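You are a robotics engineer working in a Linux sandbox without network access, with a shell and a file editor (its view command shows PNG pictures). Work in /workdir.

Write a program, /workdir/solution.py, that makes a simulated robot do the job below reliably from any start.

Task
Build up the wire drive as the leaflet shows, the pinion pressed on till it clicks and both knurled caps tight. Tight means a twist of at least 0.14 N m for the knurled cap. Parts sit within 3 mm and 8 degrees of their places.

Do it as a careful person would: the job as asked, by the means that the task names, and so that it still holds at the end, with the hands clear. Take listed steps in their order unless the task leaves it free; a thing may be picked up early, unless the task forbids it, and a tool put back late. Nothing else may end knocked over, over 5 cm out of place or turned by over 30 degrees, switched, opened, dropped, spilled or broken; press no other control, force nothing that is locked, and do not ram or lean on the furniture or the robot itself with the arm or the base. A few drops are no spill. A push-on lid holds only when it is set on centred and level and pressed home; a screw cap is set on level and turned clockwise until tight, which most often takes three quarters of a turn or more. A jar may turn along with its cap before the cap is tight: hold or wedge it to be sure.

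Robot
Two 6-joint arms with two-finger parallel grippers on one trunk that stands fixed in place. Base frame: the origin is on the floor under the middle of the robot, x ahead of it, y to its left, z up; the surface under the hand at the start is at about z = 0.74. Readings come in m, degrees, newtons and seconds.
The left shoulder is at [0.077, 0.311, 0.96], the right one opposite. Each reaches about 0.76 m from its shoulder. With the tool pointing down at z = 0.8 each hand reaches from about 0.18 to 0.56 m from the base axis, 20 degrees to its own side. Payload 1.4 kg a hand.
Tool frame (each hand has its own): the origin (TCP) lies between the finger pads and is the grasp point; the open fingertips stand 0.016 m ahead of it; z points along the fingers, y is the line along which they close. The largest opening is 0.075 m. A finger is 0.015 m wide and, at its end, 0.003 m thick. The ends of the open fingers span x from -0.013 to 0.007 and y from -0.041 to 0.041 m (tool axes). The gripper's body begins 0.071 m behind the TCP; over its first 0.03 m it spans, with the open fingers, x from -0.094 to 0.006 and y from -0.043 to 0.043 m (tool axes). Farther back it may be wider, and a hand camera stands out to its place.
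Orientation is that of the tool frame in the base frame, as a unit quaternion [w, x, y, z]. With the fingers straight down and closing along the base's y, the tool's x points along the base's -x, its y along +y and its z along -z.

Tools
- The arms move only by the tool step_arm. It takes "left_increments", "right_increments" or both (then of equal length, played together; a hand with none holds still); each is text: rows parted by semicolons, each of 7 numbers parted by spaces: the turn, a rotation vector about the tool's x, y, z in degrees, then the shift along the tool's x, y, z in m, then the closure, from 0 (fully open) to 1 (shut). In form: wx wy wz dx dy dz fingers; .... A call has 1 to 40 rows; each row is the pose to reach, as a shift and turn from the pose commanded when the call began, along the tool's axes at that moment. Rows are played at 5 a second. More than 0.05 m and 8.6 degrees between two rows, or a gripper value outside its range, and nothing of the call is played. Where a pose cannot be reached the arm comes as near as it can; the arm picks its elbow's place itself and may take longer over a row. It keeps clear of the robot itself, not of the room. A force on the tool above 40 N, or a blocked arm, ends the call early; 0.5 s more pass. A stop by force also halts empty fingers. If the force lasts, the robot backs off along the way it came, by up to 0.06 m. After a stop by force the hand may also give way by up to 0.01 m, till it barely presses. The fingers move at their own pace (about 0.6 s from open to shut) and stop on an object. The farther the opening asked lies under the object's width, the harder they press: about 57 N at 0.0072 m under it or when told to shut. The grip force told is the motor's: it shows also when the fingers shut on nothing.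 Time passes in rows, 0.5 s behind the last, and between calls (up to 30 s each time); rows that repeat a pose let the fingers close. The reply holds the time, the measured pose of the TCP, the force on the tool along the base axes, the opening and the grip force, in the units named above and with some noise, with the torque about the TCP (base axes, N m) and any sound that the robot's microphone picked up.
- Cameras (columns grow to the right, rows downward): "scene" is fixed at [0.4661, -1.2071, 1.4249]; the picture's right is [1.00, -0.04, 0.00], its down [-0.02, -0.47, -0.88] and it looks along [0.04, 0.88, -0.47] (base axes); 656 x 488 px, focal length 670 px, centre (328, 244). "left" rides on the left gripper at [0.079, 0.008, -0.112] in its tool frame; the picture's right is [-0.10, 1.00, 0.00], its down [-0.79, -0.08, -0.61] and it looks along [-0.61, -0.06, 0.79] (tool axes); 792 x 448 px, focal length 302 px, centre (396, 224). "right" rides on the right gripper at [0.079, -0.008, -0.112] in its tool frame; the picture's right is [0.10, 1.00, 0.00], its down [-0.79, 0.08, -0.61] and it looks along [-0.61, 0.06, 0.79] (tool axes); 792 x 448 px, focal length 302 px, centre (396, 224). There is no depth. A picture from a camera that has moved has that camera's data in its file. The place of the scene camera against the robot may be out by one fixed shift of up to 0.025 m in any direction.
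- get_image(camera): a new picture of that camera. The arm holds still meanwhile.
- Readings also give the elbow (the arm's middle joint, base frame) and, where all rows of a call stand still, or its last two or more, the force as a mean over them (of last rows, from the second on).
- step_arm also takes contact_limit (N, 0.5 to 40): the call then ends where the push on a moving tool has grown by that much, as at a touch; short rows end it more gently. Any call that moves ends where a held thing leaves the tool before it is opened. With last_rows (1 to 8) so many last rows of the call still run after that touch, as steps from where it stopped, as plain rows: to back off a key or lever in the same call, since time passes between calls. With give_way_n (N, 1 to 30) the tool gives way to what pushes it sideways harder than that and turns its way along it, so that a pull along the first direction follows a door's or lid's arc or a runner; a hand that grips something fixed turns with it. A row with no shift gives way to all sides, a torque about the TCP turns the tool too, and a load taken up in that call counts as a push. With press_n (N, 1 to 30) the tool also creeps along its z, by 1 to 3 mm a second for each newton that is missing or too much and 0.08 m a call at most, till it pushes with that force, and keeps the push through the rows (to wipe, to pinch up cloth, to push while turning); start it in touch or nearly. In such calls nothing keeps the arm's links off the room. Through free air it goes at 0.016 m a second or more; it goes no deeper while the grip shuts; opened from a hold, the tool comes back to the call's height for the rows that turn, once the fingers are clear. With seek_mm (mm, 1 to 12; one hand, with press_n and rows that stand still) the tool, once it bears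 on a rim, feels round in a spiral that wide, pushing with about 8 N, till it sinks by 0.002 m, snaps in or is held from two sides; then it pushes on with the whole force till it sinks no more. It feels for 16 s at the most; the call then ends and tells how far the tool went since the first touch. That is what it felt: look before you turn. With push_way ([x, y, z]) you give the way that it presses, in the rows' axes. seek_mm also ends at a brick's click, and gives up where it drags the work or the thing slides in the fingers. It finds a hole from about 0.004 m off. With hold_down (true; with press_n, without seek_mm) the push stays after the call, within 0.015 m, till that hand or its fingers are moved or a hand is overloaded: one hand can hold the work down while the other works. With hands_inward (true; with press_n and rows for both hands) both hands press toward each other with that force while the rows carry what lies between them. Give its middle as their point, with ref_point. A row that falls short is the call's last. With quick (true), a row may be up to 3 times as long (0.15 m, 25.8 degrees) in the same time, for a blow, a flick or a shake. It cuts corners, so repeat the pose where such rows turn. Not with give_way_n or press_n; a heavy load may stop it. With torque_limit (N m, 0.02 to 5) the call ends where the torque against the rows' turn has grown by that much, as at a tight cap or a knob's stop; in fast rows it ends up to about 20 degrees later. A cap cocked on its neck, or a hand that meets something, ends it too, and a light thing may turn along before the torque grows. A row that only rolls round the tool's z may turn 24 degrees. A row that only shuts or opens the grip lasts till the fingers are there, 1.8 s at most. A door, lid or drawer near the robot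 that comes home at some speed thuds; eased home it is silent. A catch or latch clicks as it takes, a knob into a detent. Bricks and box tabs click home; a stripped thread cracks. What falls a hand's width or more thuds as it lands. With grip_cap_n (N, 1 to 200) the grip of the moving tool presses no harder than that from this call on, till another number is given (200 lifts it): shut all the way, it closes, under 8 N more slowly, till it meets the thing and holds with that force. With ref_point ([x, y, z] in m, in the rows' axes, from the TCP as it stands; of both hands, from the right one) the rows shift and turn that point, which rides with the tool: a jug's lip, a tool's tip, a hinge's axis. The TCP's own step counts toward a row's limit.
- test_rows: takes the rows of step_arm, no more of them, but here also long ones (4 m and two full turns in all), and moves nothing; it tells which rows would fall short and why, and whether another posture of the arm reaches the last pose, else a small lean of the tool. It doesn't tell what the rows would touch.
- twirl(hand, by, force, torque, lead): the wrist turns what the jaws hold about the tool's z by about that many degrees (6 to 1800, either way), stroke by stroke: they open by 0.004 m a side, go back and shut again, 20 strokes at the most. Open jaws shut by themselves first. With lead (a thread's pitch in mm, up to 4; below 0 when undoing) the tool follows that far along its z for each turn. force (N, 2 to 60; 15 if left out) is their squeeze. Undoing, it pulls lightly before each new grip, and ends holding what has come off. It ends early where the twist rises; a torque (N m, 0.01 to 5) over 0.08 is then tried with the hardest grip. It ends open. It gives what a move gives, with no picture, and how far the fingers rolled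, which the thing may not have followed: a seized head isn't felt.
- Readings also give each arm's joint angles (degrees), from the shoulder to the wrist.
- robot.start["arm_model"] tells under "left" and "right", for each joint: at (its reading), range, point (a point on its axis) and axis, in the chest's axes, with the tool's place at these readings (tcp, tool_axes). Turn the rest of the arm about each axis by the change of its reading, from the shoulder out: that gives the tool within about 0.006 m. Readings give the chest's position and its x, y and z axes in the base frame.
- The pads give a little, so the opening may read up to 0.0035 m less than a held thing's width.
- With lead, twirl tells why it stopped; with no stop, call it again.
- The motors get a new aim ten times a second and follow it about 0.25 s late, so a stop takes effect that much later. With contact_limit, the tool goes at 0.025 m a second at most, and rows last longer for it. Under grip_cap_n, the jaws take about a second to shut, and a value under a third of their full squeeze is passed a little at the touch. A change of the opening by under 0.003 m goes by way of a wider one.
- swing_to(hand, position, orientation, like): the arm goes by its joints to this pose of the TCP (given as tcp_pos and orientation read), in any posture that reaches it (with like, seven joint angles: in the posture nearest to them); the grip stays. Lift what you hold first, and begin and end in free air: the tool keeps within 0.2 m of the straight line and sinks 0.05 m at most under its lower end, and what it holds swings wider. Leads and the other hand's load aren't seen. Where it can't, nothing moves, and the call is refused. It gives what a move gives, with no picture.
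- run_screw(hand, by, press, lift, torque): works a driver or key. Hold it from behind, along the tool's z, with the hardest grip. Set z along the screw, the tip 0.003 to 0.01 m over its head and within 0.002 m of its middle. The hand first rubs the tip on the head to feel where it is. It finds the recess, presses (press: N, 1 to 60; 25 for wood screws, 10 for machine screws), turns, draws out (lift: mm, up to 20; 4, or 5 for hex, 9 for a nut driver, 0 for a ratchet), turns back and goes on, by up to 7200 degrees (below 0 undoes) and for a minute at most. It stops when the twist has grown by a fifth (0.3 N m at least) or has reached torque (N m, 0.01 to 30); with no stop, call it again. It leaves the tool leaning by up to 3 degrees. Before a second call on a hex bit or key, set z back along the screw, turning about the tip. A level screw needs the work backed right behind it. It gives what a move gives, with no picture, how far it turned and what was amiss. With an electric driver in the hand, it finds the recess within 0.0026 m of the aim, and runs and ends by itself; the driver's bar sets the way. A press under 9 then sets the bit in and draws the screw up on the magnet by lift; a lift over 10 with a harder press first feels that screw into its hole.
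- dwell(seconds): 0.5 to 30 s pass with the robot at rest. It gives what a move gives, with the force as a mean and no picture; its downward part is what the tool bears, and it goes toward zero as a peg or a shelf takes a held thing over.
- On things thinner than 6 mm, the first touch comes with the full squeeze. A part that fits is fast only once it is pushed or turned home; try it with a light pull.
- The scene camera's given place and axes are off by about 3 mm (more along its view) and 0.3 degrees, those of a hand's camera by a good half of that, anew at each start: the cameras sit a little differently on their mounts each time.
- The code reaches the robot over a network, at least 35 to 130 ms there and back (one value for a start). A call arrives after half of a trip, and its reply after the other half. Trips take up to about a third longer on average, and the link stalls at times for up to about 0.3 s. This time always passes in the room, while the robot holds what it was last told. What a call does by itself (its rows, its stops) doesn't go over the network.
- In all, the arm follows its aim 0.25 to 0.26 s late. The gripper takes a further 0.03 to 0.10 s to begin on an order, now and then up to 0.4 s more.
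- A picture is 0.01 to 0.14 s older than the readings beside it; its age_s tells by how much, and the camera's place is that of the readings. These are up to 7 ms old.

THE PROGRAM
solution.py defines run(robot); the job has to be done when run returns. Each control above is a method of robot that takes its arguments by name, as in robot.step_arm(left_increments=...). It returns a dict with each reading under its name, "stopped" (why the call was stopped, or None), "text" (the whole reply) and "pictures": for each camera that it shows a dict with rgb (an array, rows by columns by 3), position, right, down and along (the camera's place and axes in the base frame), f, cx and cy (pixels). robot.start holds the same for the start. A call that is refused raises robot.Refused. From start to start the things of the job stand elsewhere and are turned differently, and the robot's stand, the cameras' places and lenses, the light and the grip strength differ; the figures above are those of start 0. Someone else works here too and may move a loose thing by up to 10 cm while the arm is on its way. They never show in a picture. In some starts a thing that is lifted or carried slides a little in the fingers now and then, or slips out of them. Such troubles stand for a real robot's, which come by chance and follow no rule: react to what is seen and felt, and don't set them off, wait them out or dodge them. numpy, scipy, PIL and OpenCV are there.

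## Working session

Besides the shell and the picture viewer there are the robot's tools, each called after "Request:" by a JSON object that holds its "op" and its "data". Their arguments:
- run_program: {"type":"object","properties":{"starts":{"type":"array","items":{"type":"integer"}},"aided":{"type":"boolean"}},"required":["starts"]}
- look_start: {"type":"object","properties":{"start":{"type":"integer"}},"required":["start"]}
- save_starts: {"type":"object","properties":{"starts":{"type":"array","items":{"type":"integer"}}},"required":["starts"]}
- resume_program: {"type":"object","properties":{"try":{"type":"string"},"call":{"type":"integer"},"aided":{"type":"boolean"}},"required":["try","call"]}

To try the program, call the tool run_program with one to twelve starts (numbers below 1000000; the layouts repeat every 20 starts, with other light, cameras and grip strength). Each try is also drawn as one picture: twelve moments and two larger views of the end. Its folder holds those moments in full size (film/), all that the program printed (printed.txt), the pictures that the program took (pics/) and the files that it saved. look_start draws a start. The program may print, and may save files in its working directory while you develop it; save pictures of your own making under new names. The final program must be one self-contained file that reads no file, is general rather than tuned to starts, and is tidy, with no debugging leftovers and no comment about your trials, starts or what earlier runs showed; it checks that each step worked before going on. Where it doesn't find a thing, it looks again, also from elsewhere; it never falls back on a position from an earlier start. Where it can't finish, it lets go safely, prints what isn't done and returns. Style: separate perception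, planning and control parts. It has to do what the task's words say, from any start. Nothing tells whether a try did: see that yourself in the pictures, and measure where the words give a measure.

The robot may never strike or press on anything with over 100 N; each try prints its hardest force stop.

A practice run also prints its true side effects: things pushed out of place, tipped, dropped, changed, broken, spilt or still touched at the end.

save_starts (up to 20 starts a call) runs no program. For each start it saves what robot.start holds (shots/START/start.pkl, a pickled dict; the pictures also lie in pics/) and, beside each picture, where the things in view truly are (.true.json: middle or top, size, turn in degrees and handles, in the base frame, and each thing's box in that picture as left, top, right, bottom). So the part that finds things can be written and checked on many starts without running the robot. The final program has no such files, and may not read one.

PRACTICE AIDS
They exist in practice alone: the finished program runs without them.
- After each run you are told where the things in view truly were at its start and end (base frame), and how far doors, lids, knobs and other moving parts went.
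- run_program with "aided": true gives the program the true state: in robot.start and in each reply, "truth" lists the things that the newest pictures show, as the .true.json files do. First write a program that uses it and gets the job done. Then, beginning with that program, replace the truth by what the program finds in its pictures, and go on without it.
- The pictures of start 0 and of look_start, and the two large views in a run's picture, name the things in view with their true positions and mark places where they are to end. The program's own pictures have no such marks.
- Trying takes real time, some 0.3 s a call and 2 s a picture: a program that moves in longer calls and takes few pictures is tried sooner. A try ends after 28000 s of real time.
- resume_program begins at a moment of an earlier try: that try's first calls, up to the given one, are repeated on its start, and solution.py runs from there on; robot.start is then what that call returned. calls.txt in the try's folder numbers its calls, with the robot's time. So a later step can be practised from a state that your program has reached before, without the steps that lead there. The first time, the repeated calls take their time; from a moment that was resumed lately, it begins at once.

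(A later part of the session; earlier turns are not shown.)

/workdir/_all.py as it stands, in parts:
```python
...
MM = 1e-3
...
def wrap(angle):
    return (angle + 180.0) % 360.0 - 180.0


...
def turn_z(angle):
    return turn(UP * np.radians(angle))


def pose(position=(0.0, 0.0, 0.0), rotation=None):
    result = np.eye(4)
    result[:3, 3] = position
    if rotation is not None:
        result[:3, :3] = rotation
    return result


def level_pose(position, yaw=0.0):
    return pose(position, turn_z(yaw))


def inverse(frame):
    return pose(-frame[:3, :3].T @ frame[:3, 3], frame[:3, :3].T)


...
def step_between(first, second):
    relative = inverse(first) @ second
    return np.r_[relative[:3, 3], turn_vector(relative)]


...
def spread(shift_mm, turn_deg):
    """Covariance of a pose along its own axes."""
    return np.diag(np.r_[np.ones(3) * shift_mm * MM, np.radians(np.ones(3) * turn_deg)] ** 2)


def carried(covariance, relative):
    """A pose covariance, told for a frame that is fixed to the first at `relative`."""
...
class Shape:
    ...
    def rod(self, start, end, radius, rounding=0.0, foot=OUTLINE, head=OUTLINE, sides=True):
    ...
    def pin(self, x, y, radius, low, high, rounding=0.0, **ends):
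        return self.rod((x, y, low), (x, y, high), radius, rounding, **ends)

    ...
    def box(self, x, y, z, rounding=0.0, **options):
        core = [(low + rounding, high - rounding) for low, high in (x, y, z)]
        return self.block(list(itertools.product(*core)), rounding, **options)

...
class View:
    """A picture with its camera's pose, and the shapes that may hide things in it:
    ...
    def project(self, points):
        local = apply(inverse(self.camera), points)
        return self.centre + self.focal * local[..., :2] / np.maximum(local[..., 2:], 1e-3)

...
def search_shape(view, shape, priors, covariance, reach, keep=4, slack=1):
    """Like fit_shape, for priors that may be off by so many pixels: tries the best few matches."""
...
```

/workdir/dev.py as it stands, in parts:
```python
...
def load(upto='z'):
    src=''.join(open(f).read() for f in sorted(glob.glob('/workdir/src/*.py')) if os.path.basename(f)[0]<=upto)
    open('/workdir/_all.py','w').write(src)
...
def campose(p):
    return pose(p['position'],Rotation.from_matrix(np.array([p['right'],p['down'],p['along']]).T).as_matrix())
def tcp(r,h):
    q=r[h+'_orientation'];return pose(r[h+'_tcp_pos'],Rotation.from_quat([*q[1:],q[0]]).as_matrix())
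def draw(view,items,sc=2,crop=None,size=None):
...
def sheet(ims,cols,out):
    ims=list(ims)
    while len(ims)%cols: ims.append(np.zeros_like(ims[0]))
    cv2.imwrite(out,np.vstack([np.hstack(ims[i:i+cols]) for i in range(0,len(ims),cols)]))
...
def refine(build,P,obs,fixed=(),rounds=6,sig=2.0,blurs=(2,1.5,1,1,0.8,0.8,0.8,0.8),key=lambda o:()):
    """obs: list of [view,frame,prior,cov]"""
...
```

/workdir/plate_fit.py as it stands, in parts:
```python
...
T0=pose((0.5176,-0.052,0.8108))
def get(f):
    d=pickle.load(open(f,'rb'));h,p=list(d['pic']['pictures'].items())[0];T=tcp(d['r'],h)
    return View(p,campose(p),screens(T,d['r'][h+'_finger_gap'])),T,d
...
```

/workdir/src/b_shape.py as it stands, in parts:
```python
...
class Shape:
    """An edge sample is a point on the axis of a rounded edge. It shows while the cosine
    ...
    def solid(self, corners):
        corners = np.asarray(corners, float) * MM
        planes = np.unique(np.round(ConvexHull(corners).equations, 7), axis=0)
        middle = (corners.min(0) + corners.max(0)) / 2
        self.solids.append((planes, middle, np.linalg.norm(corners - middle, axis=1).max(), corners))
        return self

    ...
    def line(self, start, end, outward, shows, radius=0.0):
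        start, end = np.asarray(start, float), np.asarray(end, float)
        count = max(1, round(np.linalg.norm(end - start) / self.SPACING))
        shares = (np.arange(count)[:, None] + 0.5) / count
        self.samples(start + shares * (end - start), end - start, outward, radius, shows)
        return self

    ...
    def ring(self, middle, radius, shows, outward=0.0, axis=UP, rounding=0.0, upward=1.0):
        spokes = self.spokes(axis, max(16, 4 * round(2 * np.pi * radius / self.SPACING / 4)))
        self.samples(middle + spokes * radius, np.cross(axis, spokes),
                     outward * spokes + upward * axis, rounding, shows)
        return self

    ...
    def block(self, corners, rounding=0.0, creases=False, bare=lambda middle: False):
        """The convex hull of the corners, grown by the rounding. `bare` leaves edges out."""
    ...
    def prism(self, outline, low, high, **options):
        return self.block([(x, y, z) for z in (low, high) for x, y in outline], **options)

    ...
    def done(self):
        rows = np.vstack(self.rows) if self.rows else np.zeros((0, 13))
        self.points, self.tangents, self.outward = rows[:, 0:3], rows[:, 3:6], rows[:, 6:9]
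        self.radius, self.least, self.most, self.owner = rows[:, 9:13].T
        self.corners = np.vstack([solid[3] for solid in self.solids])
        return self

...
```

View /workdir/v/a.png

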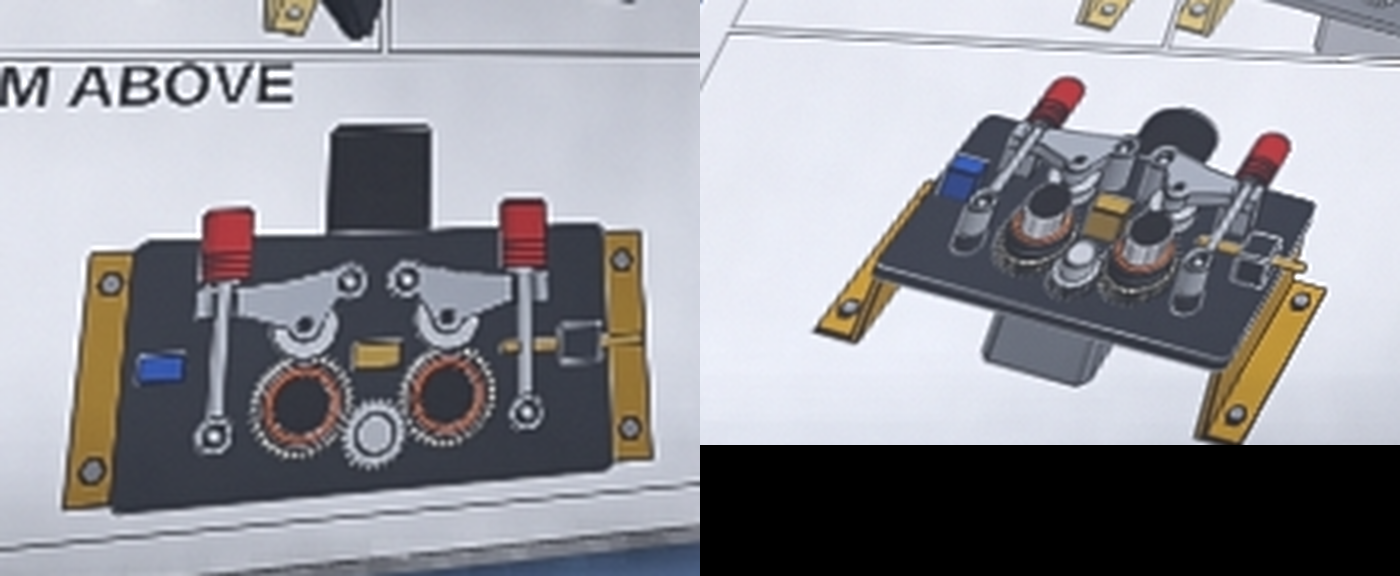

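```bash
cd /workdir; cat > t2.py <<'E'
from dev import *
from plate_fit import get
ims=[]
for f in ['own_right0','own_right0.8','fl0','fl2','fl4','fl5']:
    v,T,d=get(f'runs/007_start0/{f}.pkl')
    im=(255*(v.rgb/255.)**0.55).astype(np.uint8)[::-1,::-1,::-1]
    im=im[60:300,220:580] if 'own' in f else im[100:340,200:560]
    ims.append(cv2.resize(im,None,fx=1.5,fy=1.5,interpolation=cv2.INTER_CUBIC))
sheet(ims,3,'v/a.png')
import json
im=np.full((900,700,3),255,np.uint8)
def px(x,y): return int(350-(y+0.05)*900+0),int(880-(x-0.2)*1300)
col=dict(pinion=(0,0,0),gear=(0,180,180),roll=(0,120,255),cap=(120,0,120),inlet=(0,160,0),outlet=(255,0,0),tensioner=(0,0,255))
L={}
for s in range(20):
    st=pickle.load(open(f'shots/{s}/start.pkl','rb'));seen={}
    for f in glob.glob(f'shots/{s}/pics/*.true.json'):
        for t in json.load(open(f))['things']: seen[t['name'],tuple(t['centre'])]=t
    L[s]=list(seen.values());print(s,len(seen),st['chest position'],end='; ')
pickle.dump(L,open('layouts.pkl','wb'))
for key in ('pinion','gear','roll','cap','inlet','outlet','tensioner'):
    print('\n',key,' '.join('%d:%d,%d%s'%(s,t['centre'][0]*1e3,t['centre'][1]*1e3,'/%d'%wrap(t['yaw']+90) if key[0] in 'iot' else '') for s in L for t in L[s] if key in t['name']))
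E
python t2.py
```

```text
0 13 [0.0001, 0.0, 0.96]; 1 13 [0.0001, -0.0, 0.9601]; 2 12 [-0.0001, 0.0, 0.9599]; 3 13 [0.0001, 0.0001, 0.9598]; 4 13 [0.0001, -0.0002, 0.9601]; 5 13 [-0.0002, -0.0001, 0.9599]; 6 13 [0.0001, -0.0001, 0.9602]; 7 13 [0.0001, 0.0003, 0.9601]; 8 13 [0.0001, 0.0002, 0.9601]; 9 13 [0.0001, 0.0001, 0.9601]; 10 13 [0.0, -0.0, 0.96]; 11 13 [-0.0001, 0.0, 0.9599]; 12 13 [0.0, -0.0001, 0.9599]; 13 13 [-0.0, -0.0001, 0.96]; 14 13 [0.0, -0.0, 0.96]; 15 13 [0.0002, -0.0001, 0.9602]; 16 13 [-0.0001, 0.0001, 0.9601]; 17 12 [-0.0001, 0.0, 0.9601]; 18 13 [0.0001, 0.0, 0.96]; 19 13 [-0.0001, -0.0001, 0.9599]; 
 pinion 0:438,101 1:458,14 2:443,120 3:435,119 4:417,144 5:611,26 6:468,142 7:405,116 8:438,107 9:491,146 10:574,180 11:477,116 12:476,138 13:442,81 14:497,147 15:455,144 16:457,127 17:383,37 18:401,16 19:615,18

 gear 0:429,210 0:525,180 1:412,193 1:502,266 2:466,221 2:475,298 3:545,119 3:387,185 4:494,217 4:439,284 5:380,168 5:507,289 6:415,218 6:448,291 7:361,182 7:444,253 8:564,170 8:450,286 9:412,132 9:395,239 10:434,92 10:434,323 11:372,140 11:555,218 12:406,90 12:472,245 13:415,197 13:391,265 14:401,165 14:509,267 15:548,178 15:410,238 16:379,207 16:482,285 17:448,133 17:543,169 18:420,103 18:516,197 19:459,130 19:366,184

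 roll 0:441,43 0:592,178 1:564,145 1:642,189 2:550,125 2:610,213 3:627,133 3:569,217 4:563,148 4:666,159 5:457,3 5:642,228 6:436,75 6:651,186 7:555,138 7:582,217 8:433,12 8:631,254 9:554,117 9:585,185 10:618,82 10:640,202 11:556,127 11:657,233 12:566,128 12:653,220 13:624,129 13:625,191 14:440,71 14:557,166 15:441,89 15:646,226 16:578,142 16:571,225 17:670,225 18:596,153 18:663,199 19:461,20 19:615,192

 cap 0:470,285 0:658,375 1:581,220 1:661,354 2:536,297 2:513,357 3:474,238 3:546,303 4:500,280 4:572,287 5:535,201 5:707,298 6:582,213 6:568,312 7:685,265 7:659,337 8:576,274 8:461,356 9:643,313 9:537,354 10:507,278 10:495,374 11:512,283 11:511,387 12:572,231 12:698,313 13:495,206 13:577,310 14:690,261 14:470,366 15:554,246 15:501,282 16:467,216 16:584,378 17:483,206 17:529,378 18:598,215 18:466,284 19:448,198 19:547,388

 inlet 0:632,-236/-10 1:616,-212/-26 3:572,-270/13 4:627,-138/-2 5:571,-249/7 6:701,-213/0 7:599,-241/-6 8:702,-264/-27 9:620,-231/12 10:695,-234/-26 11:592,-271/-12 12:636,-182/9 13:595,-269/18 14:568,-249/8 15:645,-157/-5 16:646,-258/-5 17:569,-274/-27 18:597,-263/11 19:610,-256/13

 outlet 0:625,-413/-21 1:638,-321/13 2:705,-311/-3 3:708,-339/20 4:576,-292/16 5:602,-399/4 6:579,-265/25 7:711,-331/2 8:603,-289/-38 9:621,-387/9 10:669,-400/14 11:637,-399/-26 12:632,-380/35 13:736,-371/-30 14:603,-381/7 15:612,-273/-14 16:680,-376/24 17:604,-379/8 18:724,-369/-13 19:679,-388/8

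 tensioner 0:452,-426/-124 0:556,-295/-114 1:463,-384/-67 1:565,-330/-86 2:495,-456/-100 2:602,-427/-112 3:417,-287/-62 3:564,-389/-105 4:458,-414/-87 4:612,-421/-89 5:439,-380/-95 5:512,-408/-109 6:466,-391/-81 6:573,-410/-105 7:377,-359/-71 7:507,-406/-121 8:353,-272/-56 8:463,-397/-94 9:399,-310/-115 9:496,-405/-73 10:412,-398/-119 10:503,-388/-81 11:416,-373/-98 11:566,-453/-86 12:359,-388/-65 12:437,-322/-95 13:364,-292/-102 13:513,-445/-57 14:397,-306/-102 14:515,-437/-105 15:413,-371/-119 15:527,-417/-95 16:413,-408/-64 16:515,-393/-104 17:393,-370/-112 17:537,-440/-101 18:427,-289/-76 18:535,-443/-78 19:419,-341/-89 19:498,-385/-91
```

View /workdir/v/a.png

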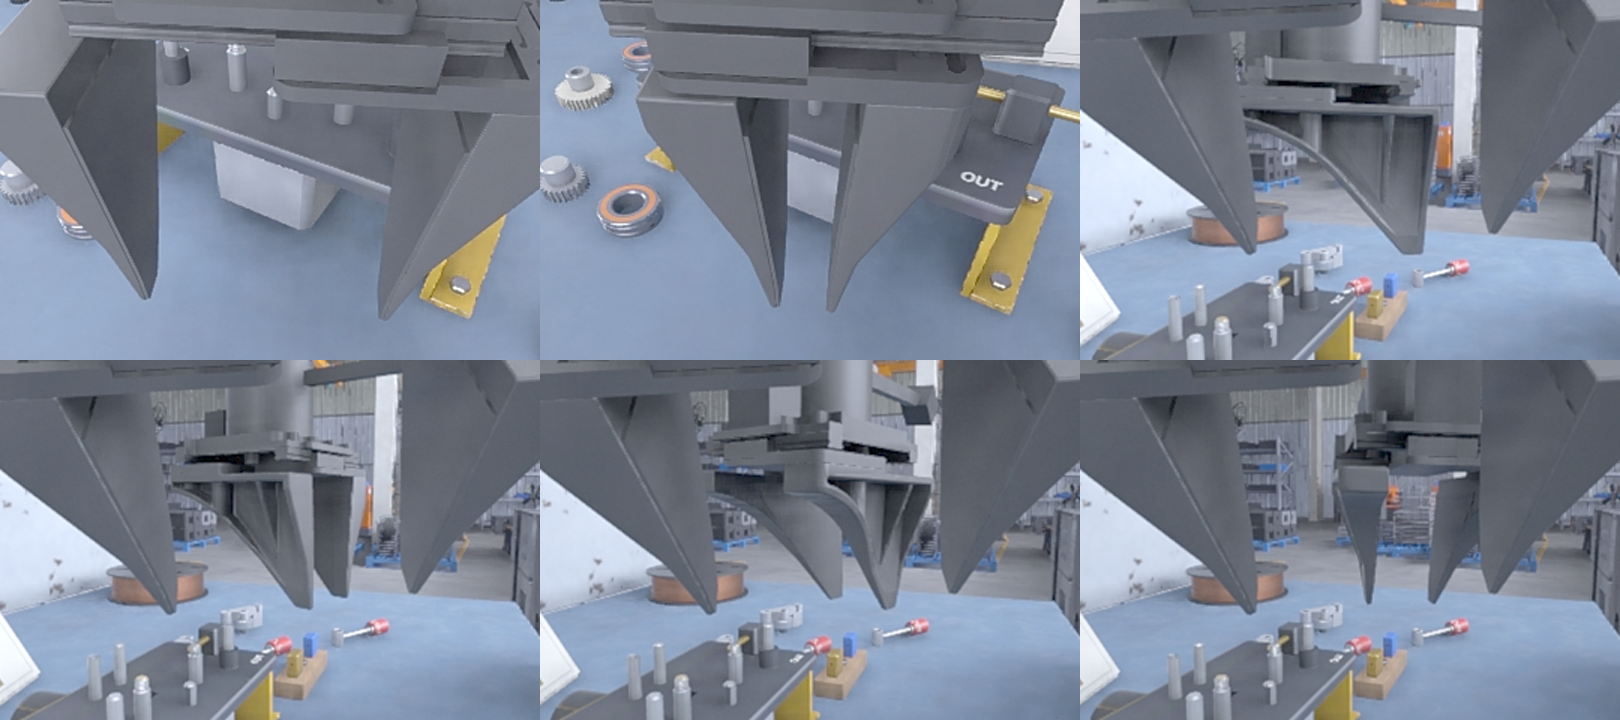

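```bash
cd /workdir; cat > fing_fit.py <<'E'
from dev import *
from plate_fit import screens,get
np.set_printoptions(precision=2,suppress=True,linewidth=200)
P=dict(zt=16,xb=-5,xf=5,tt=2.2,xb1=-14,xf1=6,t1=5,tb1=3,xb2=-46,xf2=7,tf=20,tb=6,yi=0.,yi1=0.,yi2=0.,zk=2)
def build(P,gap):
    globals().update(P);S=Shape()
    A=[(xb,yi,zt),(xf,yi,zt),(xb,tt,zt),(xf,tt,zt)];B=[(xb1,yi1,zk),(xf1,yi1,zk),(xb1,tb1,zk),(xf1,t1,zk)];C=[(xb2,yi2,-36),(xf2,yi2,-36),(xb2,tb,-36),(xf2,tf,-36)]
    for s in(1,-1):
        for c in(A+B,B+C):
            c=np.array([(x,s*(y+gap/2),z) for x,y,z in c]);S.solid(c)
            for i,o in enumerate(((-1,-s,.5),(1,-s,0),(-1,s,.5),(1,s,.3))): S.line(c[i],c[i+4],o,S.OUTLINE)
            if c[0,2]>10:
                for i,j,o in((0,1,(0,-s,1)),(2,3,(0,s,1)),(0,2,(-1,0,1)),(1,3,(1,0,1))):S.line(c[i],c[j],o,S.OUTLINE)
    return S.done()
obs=[]
for n in range(6):
    v,T,d=get(f'runs/007_start0/fl{n}.pkl');Tr=tcp(d['r'],'right');g=round(d['r']['right_finger_gap']*1e3,1)
    v.screens=[(s,f,0.0) for s,f,m in v.screens]
    ft=search_shape(v,build(P,g),[Tr],spread(8,3),25,4,2);obs.append([v,ft.frame,Tr,spread(8,3),g])
for h in('left','right'):
  for g in(0,0.3,0.6,0.8):
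    v,T,d=get(f'runs/007_start0/own_{h}{g}.pkl');v.screens=[];g=round(d['r'][h+'_finger_gap']*1e3,1)
    cov=carried(spread(1.5,0.12),inverse(v.camera)@T)
    ft=search_shape(v,build(P,g),[T],cov,8,3,2);obs.append([v,ft.frame,T,cov,g])
for s in range(20):
  st=pickle.load(open(f'shots/{s}/start.pkl','rb'))
  for h in('left','right'):
    p=st['pictures'][h];v=View(p,campose(p));T=tcp(st,h);cov=carried(spread(1.2,0.12),inverse(v.camera)@T)
    ft=search_shape(v,build(P,75.),[T],cov,8,3,2);obs.append([v,ft.frame,T,cov,75.])
P=refine(build,P,obs,fixed=('zt','yi','zk'),rounds=8,sig=4,key=lambda o:(o[4],),blurs=(4,3,3,2,2,1,1,1));print(P)
for o in obs[6:14]:print(o[4],step_between(o[2],o[1])[:3]*1e3,np.degrees(step_between(o[2],o[1])[3:]))
E=np.array([step_between(o[2],o[1])*np.r_[[1e3]*3,[57.3]*3] for o in obs[14:]]);print(E.mean(0),E.std(0),E[0::2].mean(0),E[1::2].mean(0))
for o in obs:o[0].rgb=(255*(o[0].rgb/255.)**0.6).astype(np.uint8)
sheet([draw(o[0],[(build(P,o[4]),o[1])],3,'all',(500,330)) for o in (obs[0],obs[3],obs[4],obs[6],obs[9],obs[11])],3,'v/a.png')
E
python fing_fit.py
```

```text
score 0.786 0.686
{'zt': 16.0, 'xb': -5.0, 'xf': 2.37, 'tt': 0.97, 'xb1': -17.33, 'xf1': 5.76, 't1': 2.83, 'tb1': 3.45, 'xb2': -50.83, 'xf2': 7.33, 'tf': 16.35, 'tb': 8.63, 'yi': 0.0, 'yi1': -0.04, 'yi2': 2.09, 'zk': 2.0}
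75.2 [-0.59 -0.47 -2.02] [ 0.03 -0.03 -0.01]
53.2 [-0.66 -0.22 -1.63] [-0.01 -0.03  0.01]
30.0 [-0.11 -0.28 -2.36] [ 0.01 -0.04  0.02]
15.2 [-0.61 -0.32 -1.3 ] [ 0.01 -0.03  0.02]
75.0 [-0.04 -0.28  1.17] [ 0.05  0.01 -0.03]
53.3 [-0.52 -0.17  1.68] [-0.02  0.    0.05]
30.0 [ 0.11 -0.18  0.49] [ 0.04 -0.    0.  ]
15.1 [ 0.14 -0.26  0.55] [ 0.02 -0.    0.04]
[-0.02  0.29 -0.52  0.02 -0.02 -0.02] [1.55 1.19 1.6  0.08 0.02 0.06] [ 0.23  0.32 -0.55  0.02 -0.01 -0.02] [-0.27  0.27 -0.48  0.02 -0.02 -0.03]
```

View /workdir/v/a.png

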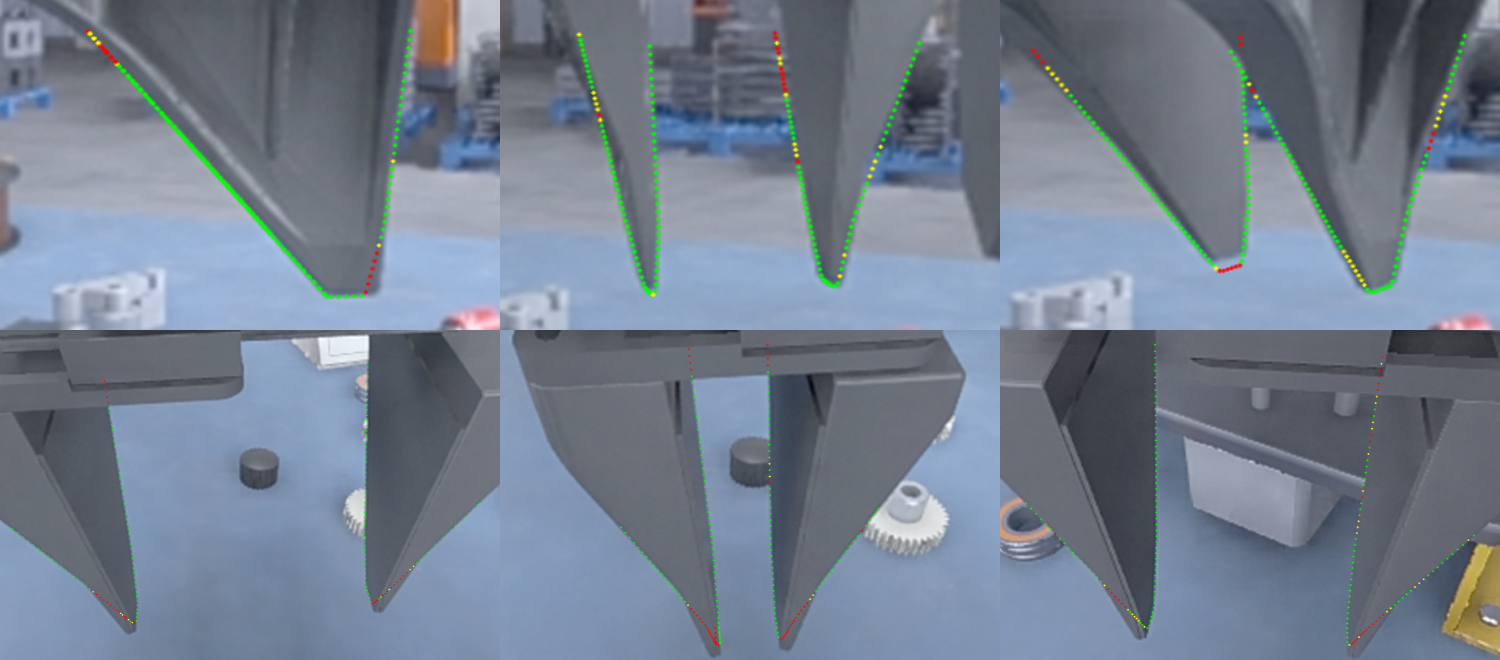

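```bash
cd /workdir; sed -i "s/^P=dict(zt=16.*/P=dict(zt=16,xb=-5,xf=5.3,tt=1.8,xb1=-15,xf1=5.8,t1=3.6,tb1=3.4,xb2=-50.8,xf2=7,tf=16.4,tb=8,yi=0.,yi1=0.,yi2=2.,zk=4)/; s/blurs=(4,3,3,2,2,1,1,1)/blurs=(2,2,1.5,1,1,1,1,1)/; s/fixed=('zt','yi','zk')/fixed=('zt','yi','zk','xf')/" fing_fit.py; python fing_fit.py; python - <<'E'
import cv2
im=cv2.imread('/workdir/v/a.png');cv2.imwrite('/workdir/v/a.png',im[330:])
E
```

```text
score 0.806 0.622
{'zt': 16.0, 'xb': -5.47, 'xf': 5.3, 'tt': 3.23, 'xb1': -16.91, 'xf1': 0.33, 't1': 8.24, 'tb1': 4.53, 'xb2': -52.91, 'xf2': 6.98, 'tf': 16.02, 'tb': 14.24, 'yi': 0.0, 'yi1': 0.05, 'yi2': 2.41, 'zk': 4.0}
75.2 [-0.06 -0.49 -2.04] [ 0.   -0.01  0.  ]
53.2 [-0.37 -0.27 -1.54] [-0.02 -0.03  0.02]
30.0 [-0.4  -0.4  -1.91] [-0.   -0.03 -0.01]
15.2 [-1.36 -0.41 -0.96] [-0.03 -0.04  0.03]
75.0 [ 0.58 -0.26  1.17] [ 0.06  0.04 -0.03]
53.3 [-0.19 -0.13  1.79] [-0.01  0.03  0.04]
30.0 [-0.19 -0.07  0.84] [ 0.04 -0.01  0.02]
15.1 [-0.67 -0.17  1.14] [-0.   -0.01  0.02]
[ 0.52  0.29 -0.55  0.02  0.   -0.02] [1.57 1.19 1.61 0.07 0.03 0.07] [ 0.77  0.29 -0.59 -0.01  0.01  0.  ] [ 0.26  0.3  -0.51  0.05 -0.01 -0.05]
```

```bash
cd /workdir; sed -i "s/^P=dict(zt=16.*/P=dict(zt=16,xb=-5.2,xf=5.3,tt=1.8,xb1=-15.8,xf1=5.9,t1=3.6,tb1=3.4,xb2=-51,xf2=7,tf=16.4,tb=8,yi=0.,yi1=0.,yi2=2.,zk=4)/; s/fixed=('zt','yi','zk','xf')/fixed=('yi','zk','xf','xf1','xf2','xb2','tb','tb1')/; s/^sheet.*/sheet([draw(o[0],[(build(P,o[4]),o[1])],6,None)[6*185:6*290,6*290:6*510] for o in (obs[6],obs[9])],1,'v\/a.png')/" fing_fit.py; python fing_fit.py
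```

```text
score 0.769 0.677
{'zt': 16.36, 'xb': -4.97, 'xf': 5.3, 'tt': 3.61, 'xb1': -16.44, 'xf1': 5.9, 't1': 3.32, 'tb1': 3.4, 'xb2': -51.0, 'xf2': 7.0, 'tf': 15.96, 'tb': 8.0, 'yi': 0.0, 'yi1': -0.03, 'yi2': 2.01, 'zk': 4.0}
75.2 [-0.26 -0.46 -2.23] [ 0.03 -0.01 -0.01]
53.2 [-0.3  -0.23 -1.79] [-0.   -0.02  0.01]
30.0 [ 0.2  -0.29 -2.47] [ 0.   -0.03  0.01]
15.2 [-0.4  -0.33 -1.38] [-0.   -0.02  0.02]
75.0 [ 0.37 -0.28  0.95] [ 0.01  0.03 -0.  ]
53.3 [-0.21 -0.17  1.51] [-0.03  0.03  0.05]
30.0 [ 0.36 -0.17  0.42] [0.03 0.01 0.  ]
15.1 [ 0.26 -0.24  0.71] [-0.01  0.01  0.02]
[ 0.28  0.29 -0.76  0.01 -0.   -0.02] [1.55 1.19 1.6  0.06 0.02 0.06] [ 0.53  0.31 -0.8   0.01  0.01 -0.02] [ 0.03  0.27 -0.73  0.01 -0.01 -0.02]
```

View /workdir/v/a.png

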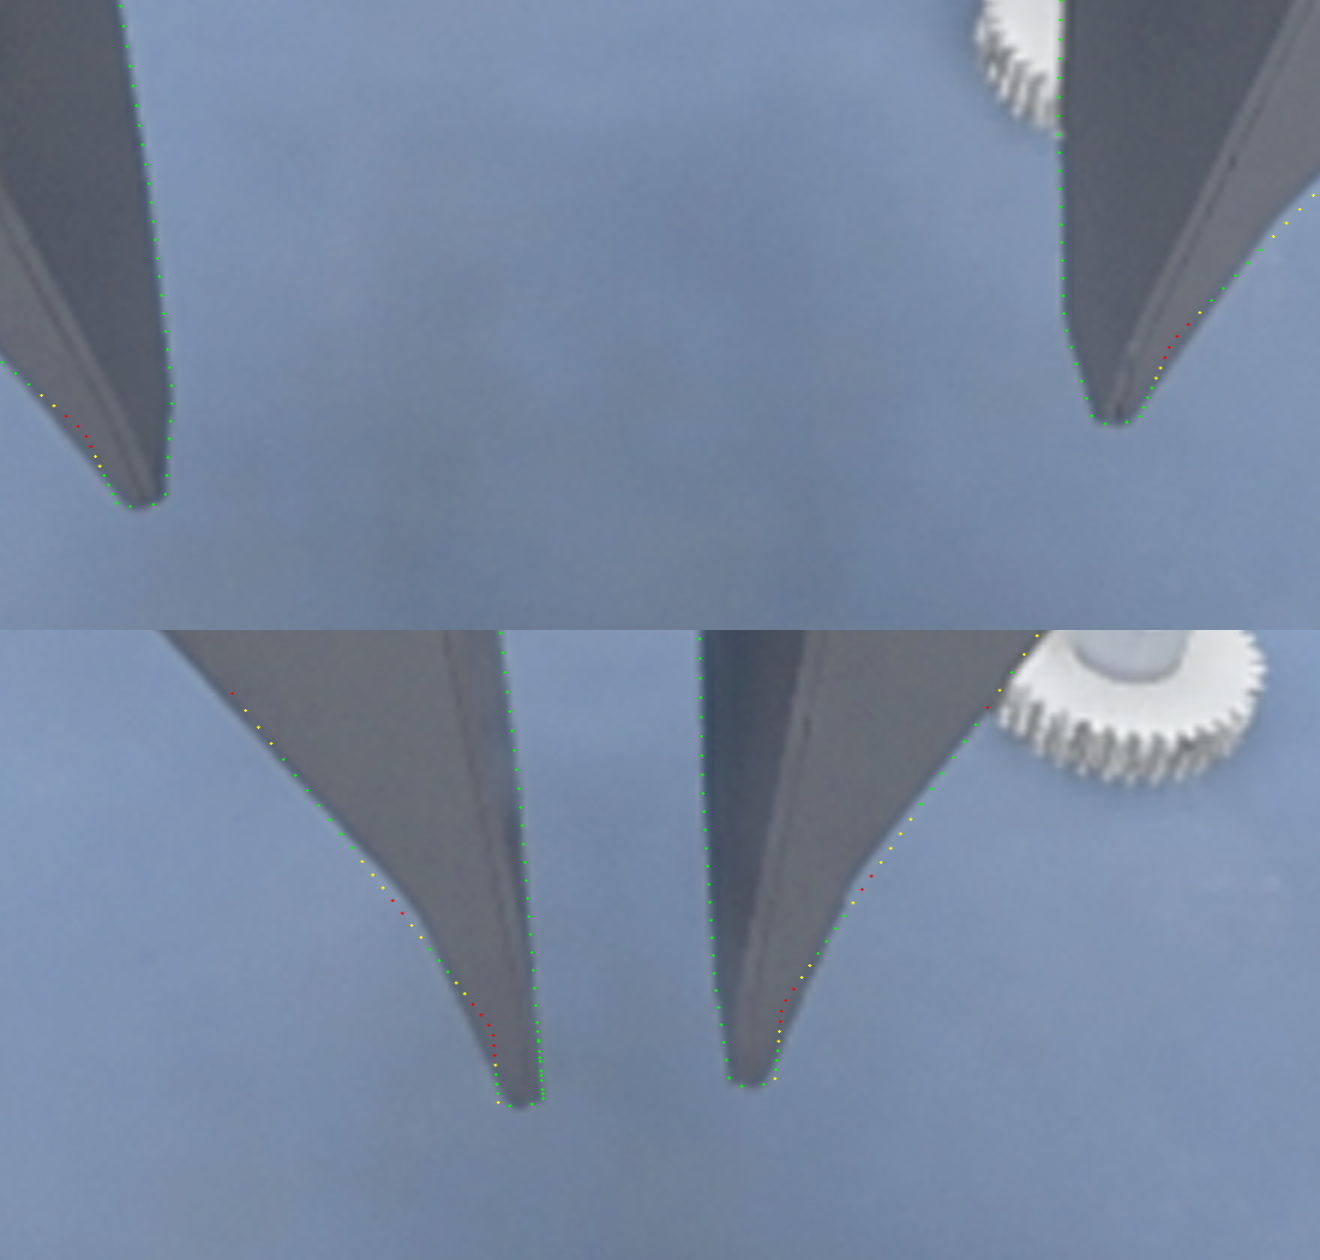

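```bash
cd /workdir; sed -i "s/^P=dict(zt=16.*/P=dict(zt=16.2,xb=-5,xf=5.3,tt=3,xb1=-31.5,xf1=6.3,t1=8,tb1=5,xb2=-51,xf2=7,tf=16.4,tb=8,yi=0.,yi1=0.,yi2=2.,zk=-14)/; s/fixed=('yi','zk',/fixed=('yi',/" fing_fit.py; python fing_fit.py
cat > part_fit.py <<'E'
from dev import *
from plate_fit import screens,get
np.set_printoptions(precision=2,suppress=True,linewidth=200)
S_=Shape
def pinion(P):
    globals().update(P);return Shape().pin(0,0,rt,0,zt).pin(0,0,rh,zt,21,c,foot=S_.NOOK,head=S_.OUTLINE).done()
def gear(P):
    globals().update(P);return Shape().pin(0,0,rt,0,zt).pin(0,0,rh,zt,22,c,foot=S_.NOOK).ring((0,0,22),rb,S_.PAINT).done()
def roll(P):
    globals().update(P);return Shape().pin(0,0,ro,0,12,c).ring((0,0,12),r1,S_.PAINT).ring((0,0,12),r2,S_.PAINT).done()
def cap(P):
    globals().update(P);return Shape().pin(0,0,ro,0,h,c).done()
def guide(P):
    globals().update(P);return Shape().box((-6,6),(-L,L),(0,h),c).done()
J={'pinion':(pinion,dict(rt=12.6,zt=10,rh=8.5,c=1),(0.438,0.101,.74),()),
'gear':(gear,dict(rt=20.3,zt=10,rh=8.7,rb=5.2,c=.5),(0.429,0.21,.74),()),
'roll':(roll,dict(ro=18.5,c=.8,r1=12.5,r2=16),(0.441,0.043,.74),('ro',)),
'cap':(cap,dict(ro=12.7,h=17,c=.5),(0.47,0.285,.74),('h',)),
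'brass':(guide,dict(L=11,h=24,c=1),(0.49,-0.235,.758),('L',)),
'blue':(guide,dict(L=10,h=24,c=1),(0.49,-0.295,.758),('L',))}
ims=[]
for n,(b,P,xyz,fx) in J.items():
    obs=[];T0=pose(xyz)
    for f in sorted(glob.glob(f'runs/006_start0/{n}0*.pkl')):
        v,T,d=get(f);cov=carried(spread(8,3),inverse(T)@T0)
        ft=search_shape(v,b(P),[T0],cov,40,6,2);obs.append([v,ft.frame,T0,cov]);print(round(ft.score,2),end=' ')
    P=refine(b,P,obs,fixed=fx,rounds=6,sig=1);print(n,P)
    ims+=[draw(o[0],[(b(P),o[1])],5,'all',(240,240)) for o in obs]
sheet(ims,5,'v/a.png')
E
python part_fit.py
```

```text
score 0.899 0.77
{'zt': 15.46, 'xb': -6.59, 'xf': 5.3, 'tt': 2.98, 'xb1': -29.62, 'xf1': 6.3, 't1': 7.14, 'tb1': 5.0, 'xb2': -51.0, 'xf2': 7.0, 'tf': 16.16, 'tb': 8.0, 'yi': 0.0, 'yi1': 0.57, 'yi2': 2.21, 'zk': -12.39}
75.2 [-0.16 -0.48 -1.43] [ 0.05  0.01 -0.02]
53.2 [-0.26 -0.23 -0.91] [0.01 0.   0.01]
30.0 [ 0.23 -0.28 -1.49] [ 0.04 -0.03  0.02]
15.2 [-0.12 -0.27 -0.7 ] [ 0.01 -0.03  0.04]
75.0 [ 0.42 -0.28  1.74] [ 0.04  0.06 -0.01]
53.3 [-0.06 -0.18  2.32] [-0.03  0.05  0.04]
30.0 [ 0.59 -0.21  1.22] [-0.    0.01 -0.02]
15.1 [ 0.73 -0.33  1.16] [-0.   -0.02  0.  ]
[ 0.41  0.29  0.06  0.02  0.01 -0.02] [1.55 1.19 1.6  0.08 0.03 0.06] [ 0.66  0.31  0.03  0.04  0.02 -0.03] [ 0.15  0.27  0.09  0.    0.01 -0.01]
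0.59 0.54 0.61 0.59 0.67 score 0.606 0.507
pinion {'rt': 13.02, 'zt': 9.46, 'rh': 8.85, 'c': 1.69}
0.75 0.7 0.59 0.59 0.76 score 0.772 0.669
gear {'rt': 21.6, 'zt': 9.08, 'rh': 9.16, 'rb': 5.01, 'c': 0.89}
0.76 0.71 0.68 0.7 0.68 score 0.735 0.663
roll {'ro': 18.5, 'c': 1.38, 'r1': 12.92, 'r2': 16.04}
0.87 0.77 0.81 0.82 0.74 score 0.853 0.801
cap {'ro': 13.05, 'h': 17.0, 'c': 1.86}
0.89 0.76 0.76 0.78 0.77 score 0.801 0.744
brass {'L': 11.0, 'h': 24.74, 'c': 1.05}
0.9 0.9 0.94 0.89 0.92 score 0.929 0.905
blue {'L': 10.0, 'h': 24.82, 'c': 1.67}
```

View /workdir/v/a.png

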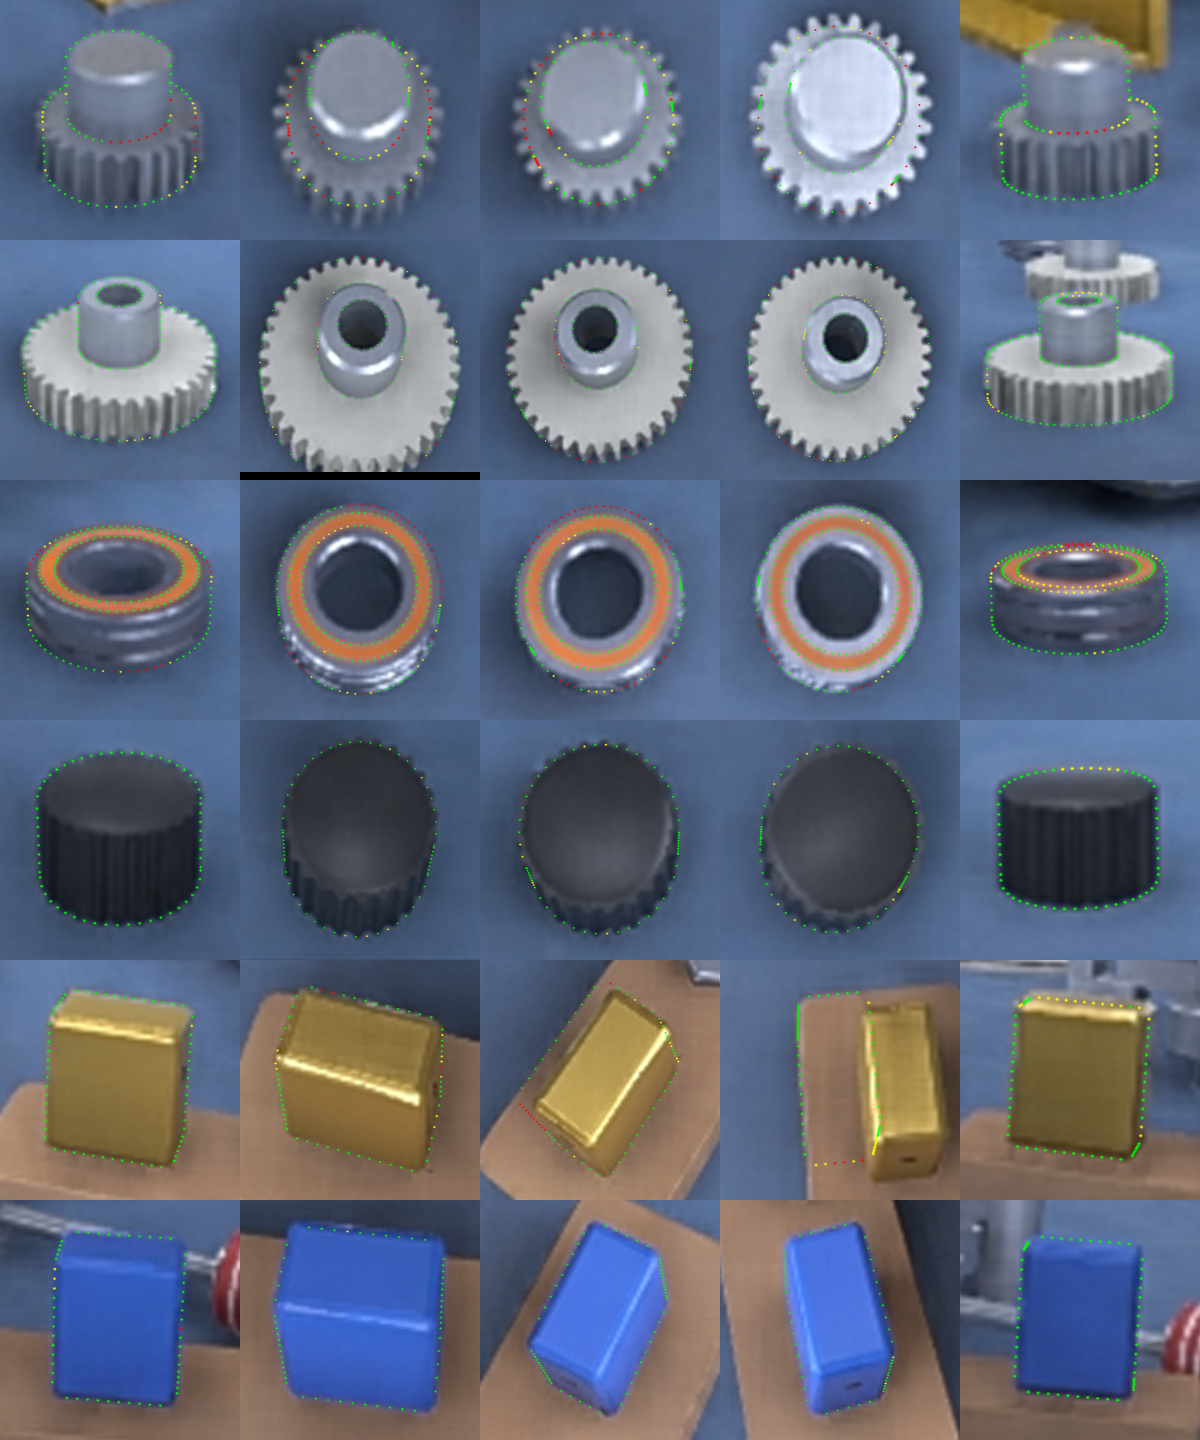

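```bash
cd /workdir; cat > t2.py <<'E'
from dev import *
from plate_fit import get
ims=[]
for f,c,z in [('armI01',(0.632,-0.236),.773),('armI02',(0.632,-0.236),.773),('armI03',(0.632,-0.236),.773)]:
    v,T,d=get(f'runs/006_start0/{f}.pkl')
    g=np.arange(-55,55,0.2)*MM
    X,Y=np.meshgrid(-g,-g,indexing='ij')
    R=turn_z(-10)
    pts=np.dstack([X,Y,0*X])@R.T+[c[0],c[1],z]
    im=cv2.remap(v.rgb[:,:,::-1].copy(),*v.project(pts).astype(np.float32).transpose(2,0,1),cv2.INTER_CUBIC)
    for k in range(25,550,50):
        im[k,::4]=(0,255,255);im[::4,k]=(0,255,255)
    ims.append(im);print(v.camera[:3,3])
sheet(ims,3,'v/a.png')
E
python t2.py
```

```text
[ 0.5489 -0.2143  0.905 ]
[ 0.5428 -0.2114  0.9798]
[ 0.5774 -0.1126  0.9417]
```

View /workdir/v/a.png

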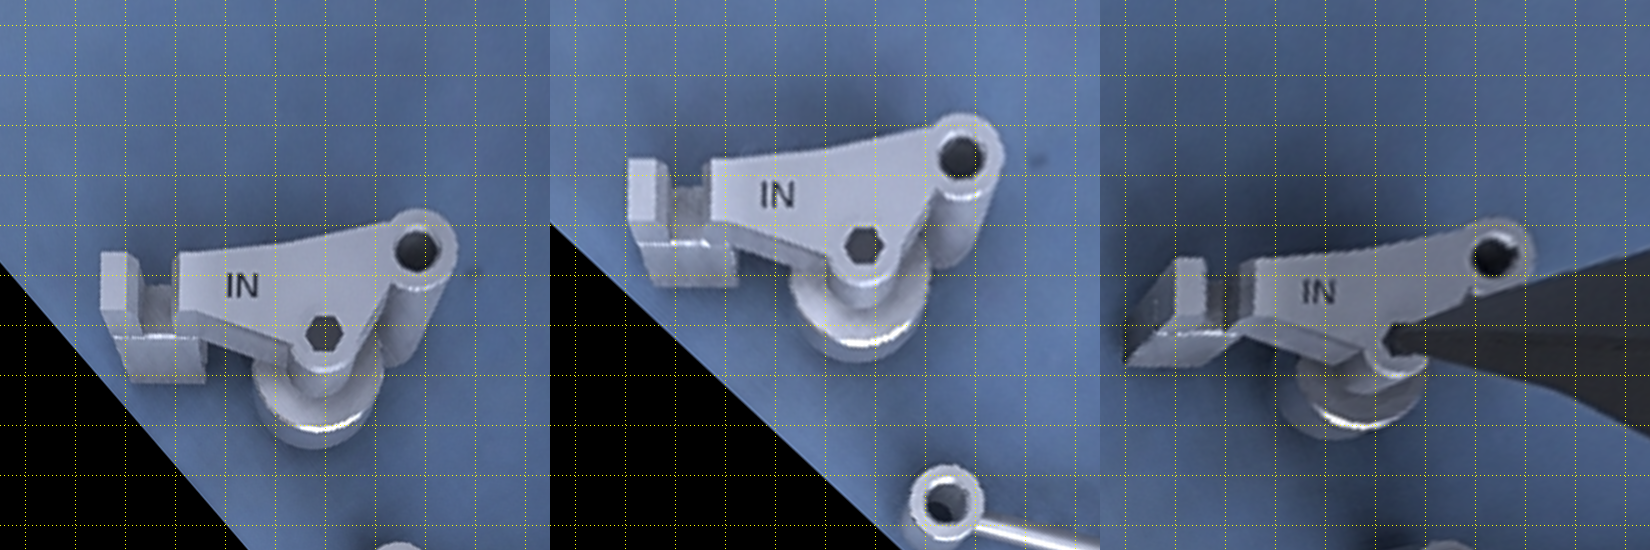

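```bash
cd /workdir; cat > arm_fit.py <<'E'
from dev import *
from plate_fit import screens,get
np.set_printoptions(precision=2,suppress=True,linewidth=200)
S_=Shape
def arm(P,s):
    globals().update(P);S=Shape()
    S.pin(0,0,rp,0,33,c).ring((0,0,33),rb,S.PAINT)
    S.pin(xr,s*yr,rr,z0,z1,c).pin(xr,s*yr,ra,z1,33,c,foot=S.NOOK).ring((xr,s*yr,33),rhex,S.PAINT)
    S.pin(xr,s*yr,rf,0,z0,0,head=None)
    inner=lambda m:abs(m[1]-s*26)<0.5 or abs(m[1])<6
    S.prism([(xa,s*5),(xm,s*26),(xn,s*26),(xo,s*12.6),(xq,s*5.2)],zp,33,creases=True,bare=lambda m:inner(m) or m[0]<-16)
    S.prism([(xm,s*26),(xn,s*26),(xf0,s*yi),(xf1,s*yi)],zp,33,creases=True,bare=inner)
    S.box((xf0,xf1),sorted((s*yb,s*ye)),(0,zs),creases=True,bare=lambda m:m[2]>5 and abs(m[2]-zs)<.1)
    S.block([(x,s*y,z) for x in(xf0,xf1) for y,z in((ye,zs),(ye,33),(yo,33),(ys,zf),(ys,zs))],creases=True,bare=lambda m:abs(m[2]-zs)<.1)
    return S.done()
P=dict(rp=8.5,rb=4.5,c=.8,xr=-18,yr=19,rr=15,z0=10,z1=21,ra=7.2,rhex=3.6,rf=5,xa=6.2,xm=1.8,xn=-18.2,xo=-18.6,xq=-7,zp=24,xf0=-12.5,xf1=-.3,yi=49.8,yb=44,ye=66.5,zs=21,yo=60.8,ys=58.7,zf=29)
obs=[]
for n,s,xy,yaw in(('armI',1,(0.632,-0.236),-10),('armO',-1,(0.625,-0.413),-21)):
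  for f in sorted(glob.glob(f'runs/006_start0/{n}0*.pkl')):
    v,T,d=get(f);T0=level_pose((*xy,.74),yaw)@pose((0.0125,-s*0.029,0));cov=carried(spread(8,3),inverse(T)@T0)
    ft=search_shape(v,arm(P,s),[T0],cov,50,6,2);print(round(ft.score,2),round(ft.count),end=' ')
    if ft.count>30:obs.append([v,ft.frame,T0,cov,s])
P=refine(arm,P,obs,fixed=('ye',),rounds=8,sig=1.5,key=lambda o:(o[4],),blurs=(3,2,2,1.5,1,1,1,1));print(P)
ims=[draw(o[0],[(arm(P,o[4]),o[1])],5,'all',(400,400)) for o in obs]
def tens(P):
    globals().update(P);S=Shape()
    S.pin(0,0,re,0,22,c).ring((0,0,22),rb,S.PAINT).rod((re,0,zr),(xk,0,zr),rr,foot=None,head=None).rod((xk,0,zr),(xe,0,zr),rk,c2)
    return S.done()
P=dict(re=8,c=.5,rb=4.5,zr=11,rr=3.2,xk=64,xe=97,rk=11,c2=2);obs=[]
for f in sorted(glob.glob(f'runs/006_start0/tens0*.pkl')):
    v,T,d=get(f);T0=level_pose((0.452,-0.426,.74),146+90+180)@pose((-0.0445,0,0))
    best=None
    for T0 in(level_pose((0.452,-0.426,.74),a)@pose((-0.0445,0,0)) for a in(56,236)):
        cov=carried(spread(8,3),inverse(T)@T0)
        ft=search_shape(v,tens(P),[T0],cov,50,6,2);print(round(ft.score,2),round(ft.count),end=' ')
        if best is None or ft.score>best[0].score:best=ft,T0,cov
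    if best[0].count>40:obs.append([v,best[0].frame,*best[1:]])
P=refine(tens,P,obs,fixed=('rk',),rounds=8,sig=1.5,blurs=(3,2,2,1.5,1,1,1,1));print(P)
ims+=[draw(o[0],[(tens(P),o[1])],5,'all',(400,400)) for o in obs]
sheet(ims,4,'v/a.png')
E
python arm_fit.py
```

```text
0.65 295 0.71 321 0.74 279 0.72 196 0.0 0 0.62 311 0.77 59 0.77 19 score 0.783 0.716
{'rp': 8.08, 'rb': 4.53, 'c': 0.08, 'xr': -17.57, 'yr': 19.39, 'rr': 14.92, 'z0': 9.21, 'z1': 20.71, 'ra': 7.45, 'rhex': 3.72, 'rf': 6.7, 'xa': 6.29, 'xm': 1.57, 'xn': -19.34, 'xo': -18.72, 'xq': -6.51, 'zp': 22.2, 'xf0': -11.92, 'xf1': -0.44, 'yi': 49.84, 'yb': 45.66, 'ye': 66.5, 'zs': 21.0, 'yo': 60.95, 'ys': 59.08, 'zf': 30.18}
0.54 14 0.58 43 0.63 13 0.7 10 0.57 9 0.77 12 0.46 24 0.77 56 0.57 24 0.7 36 score 0.748 0.692
{'re': 7.37, 'c': 0.17, 'rb': 4.16, 'zr': 10.01, 'rr': 2.68, 'xk': 64.0, 'xe': 97.0, 'rk': 11.0, 'c2': 2.0}
```

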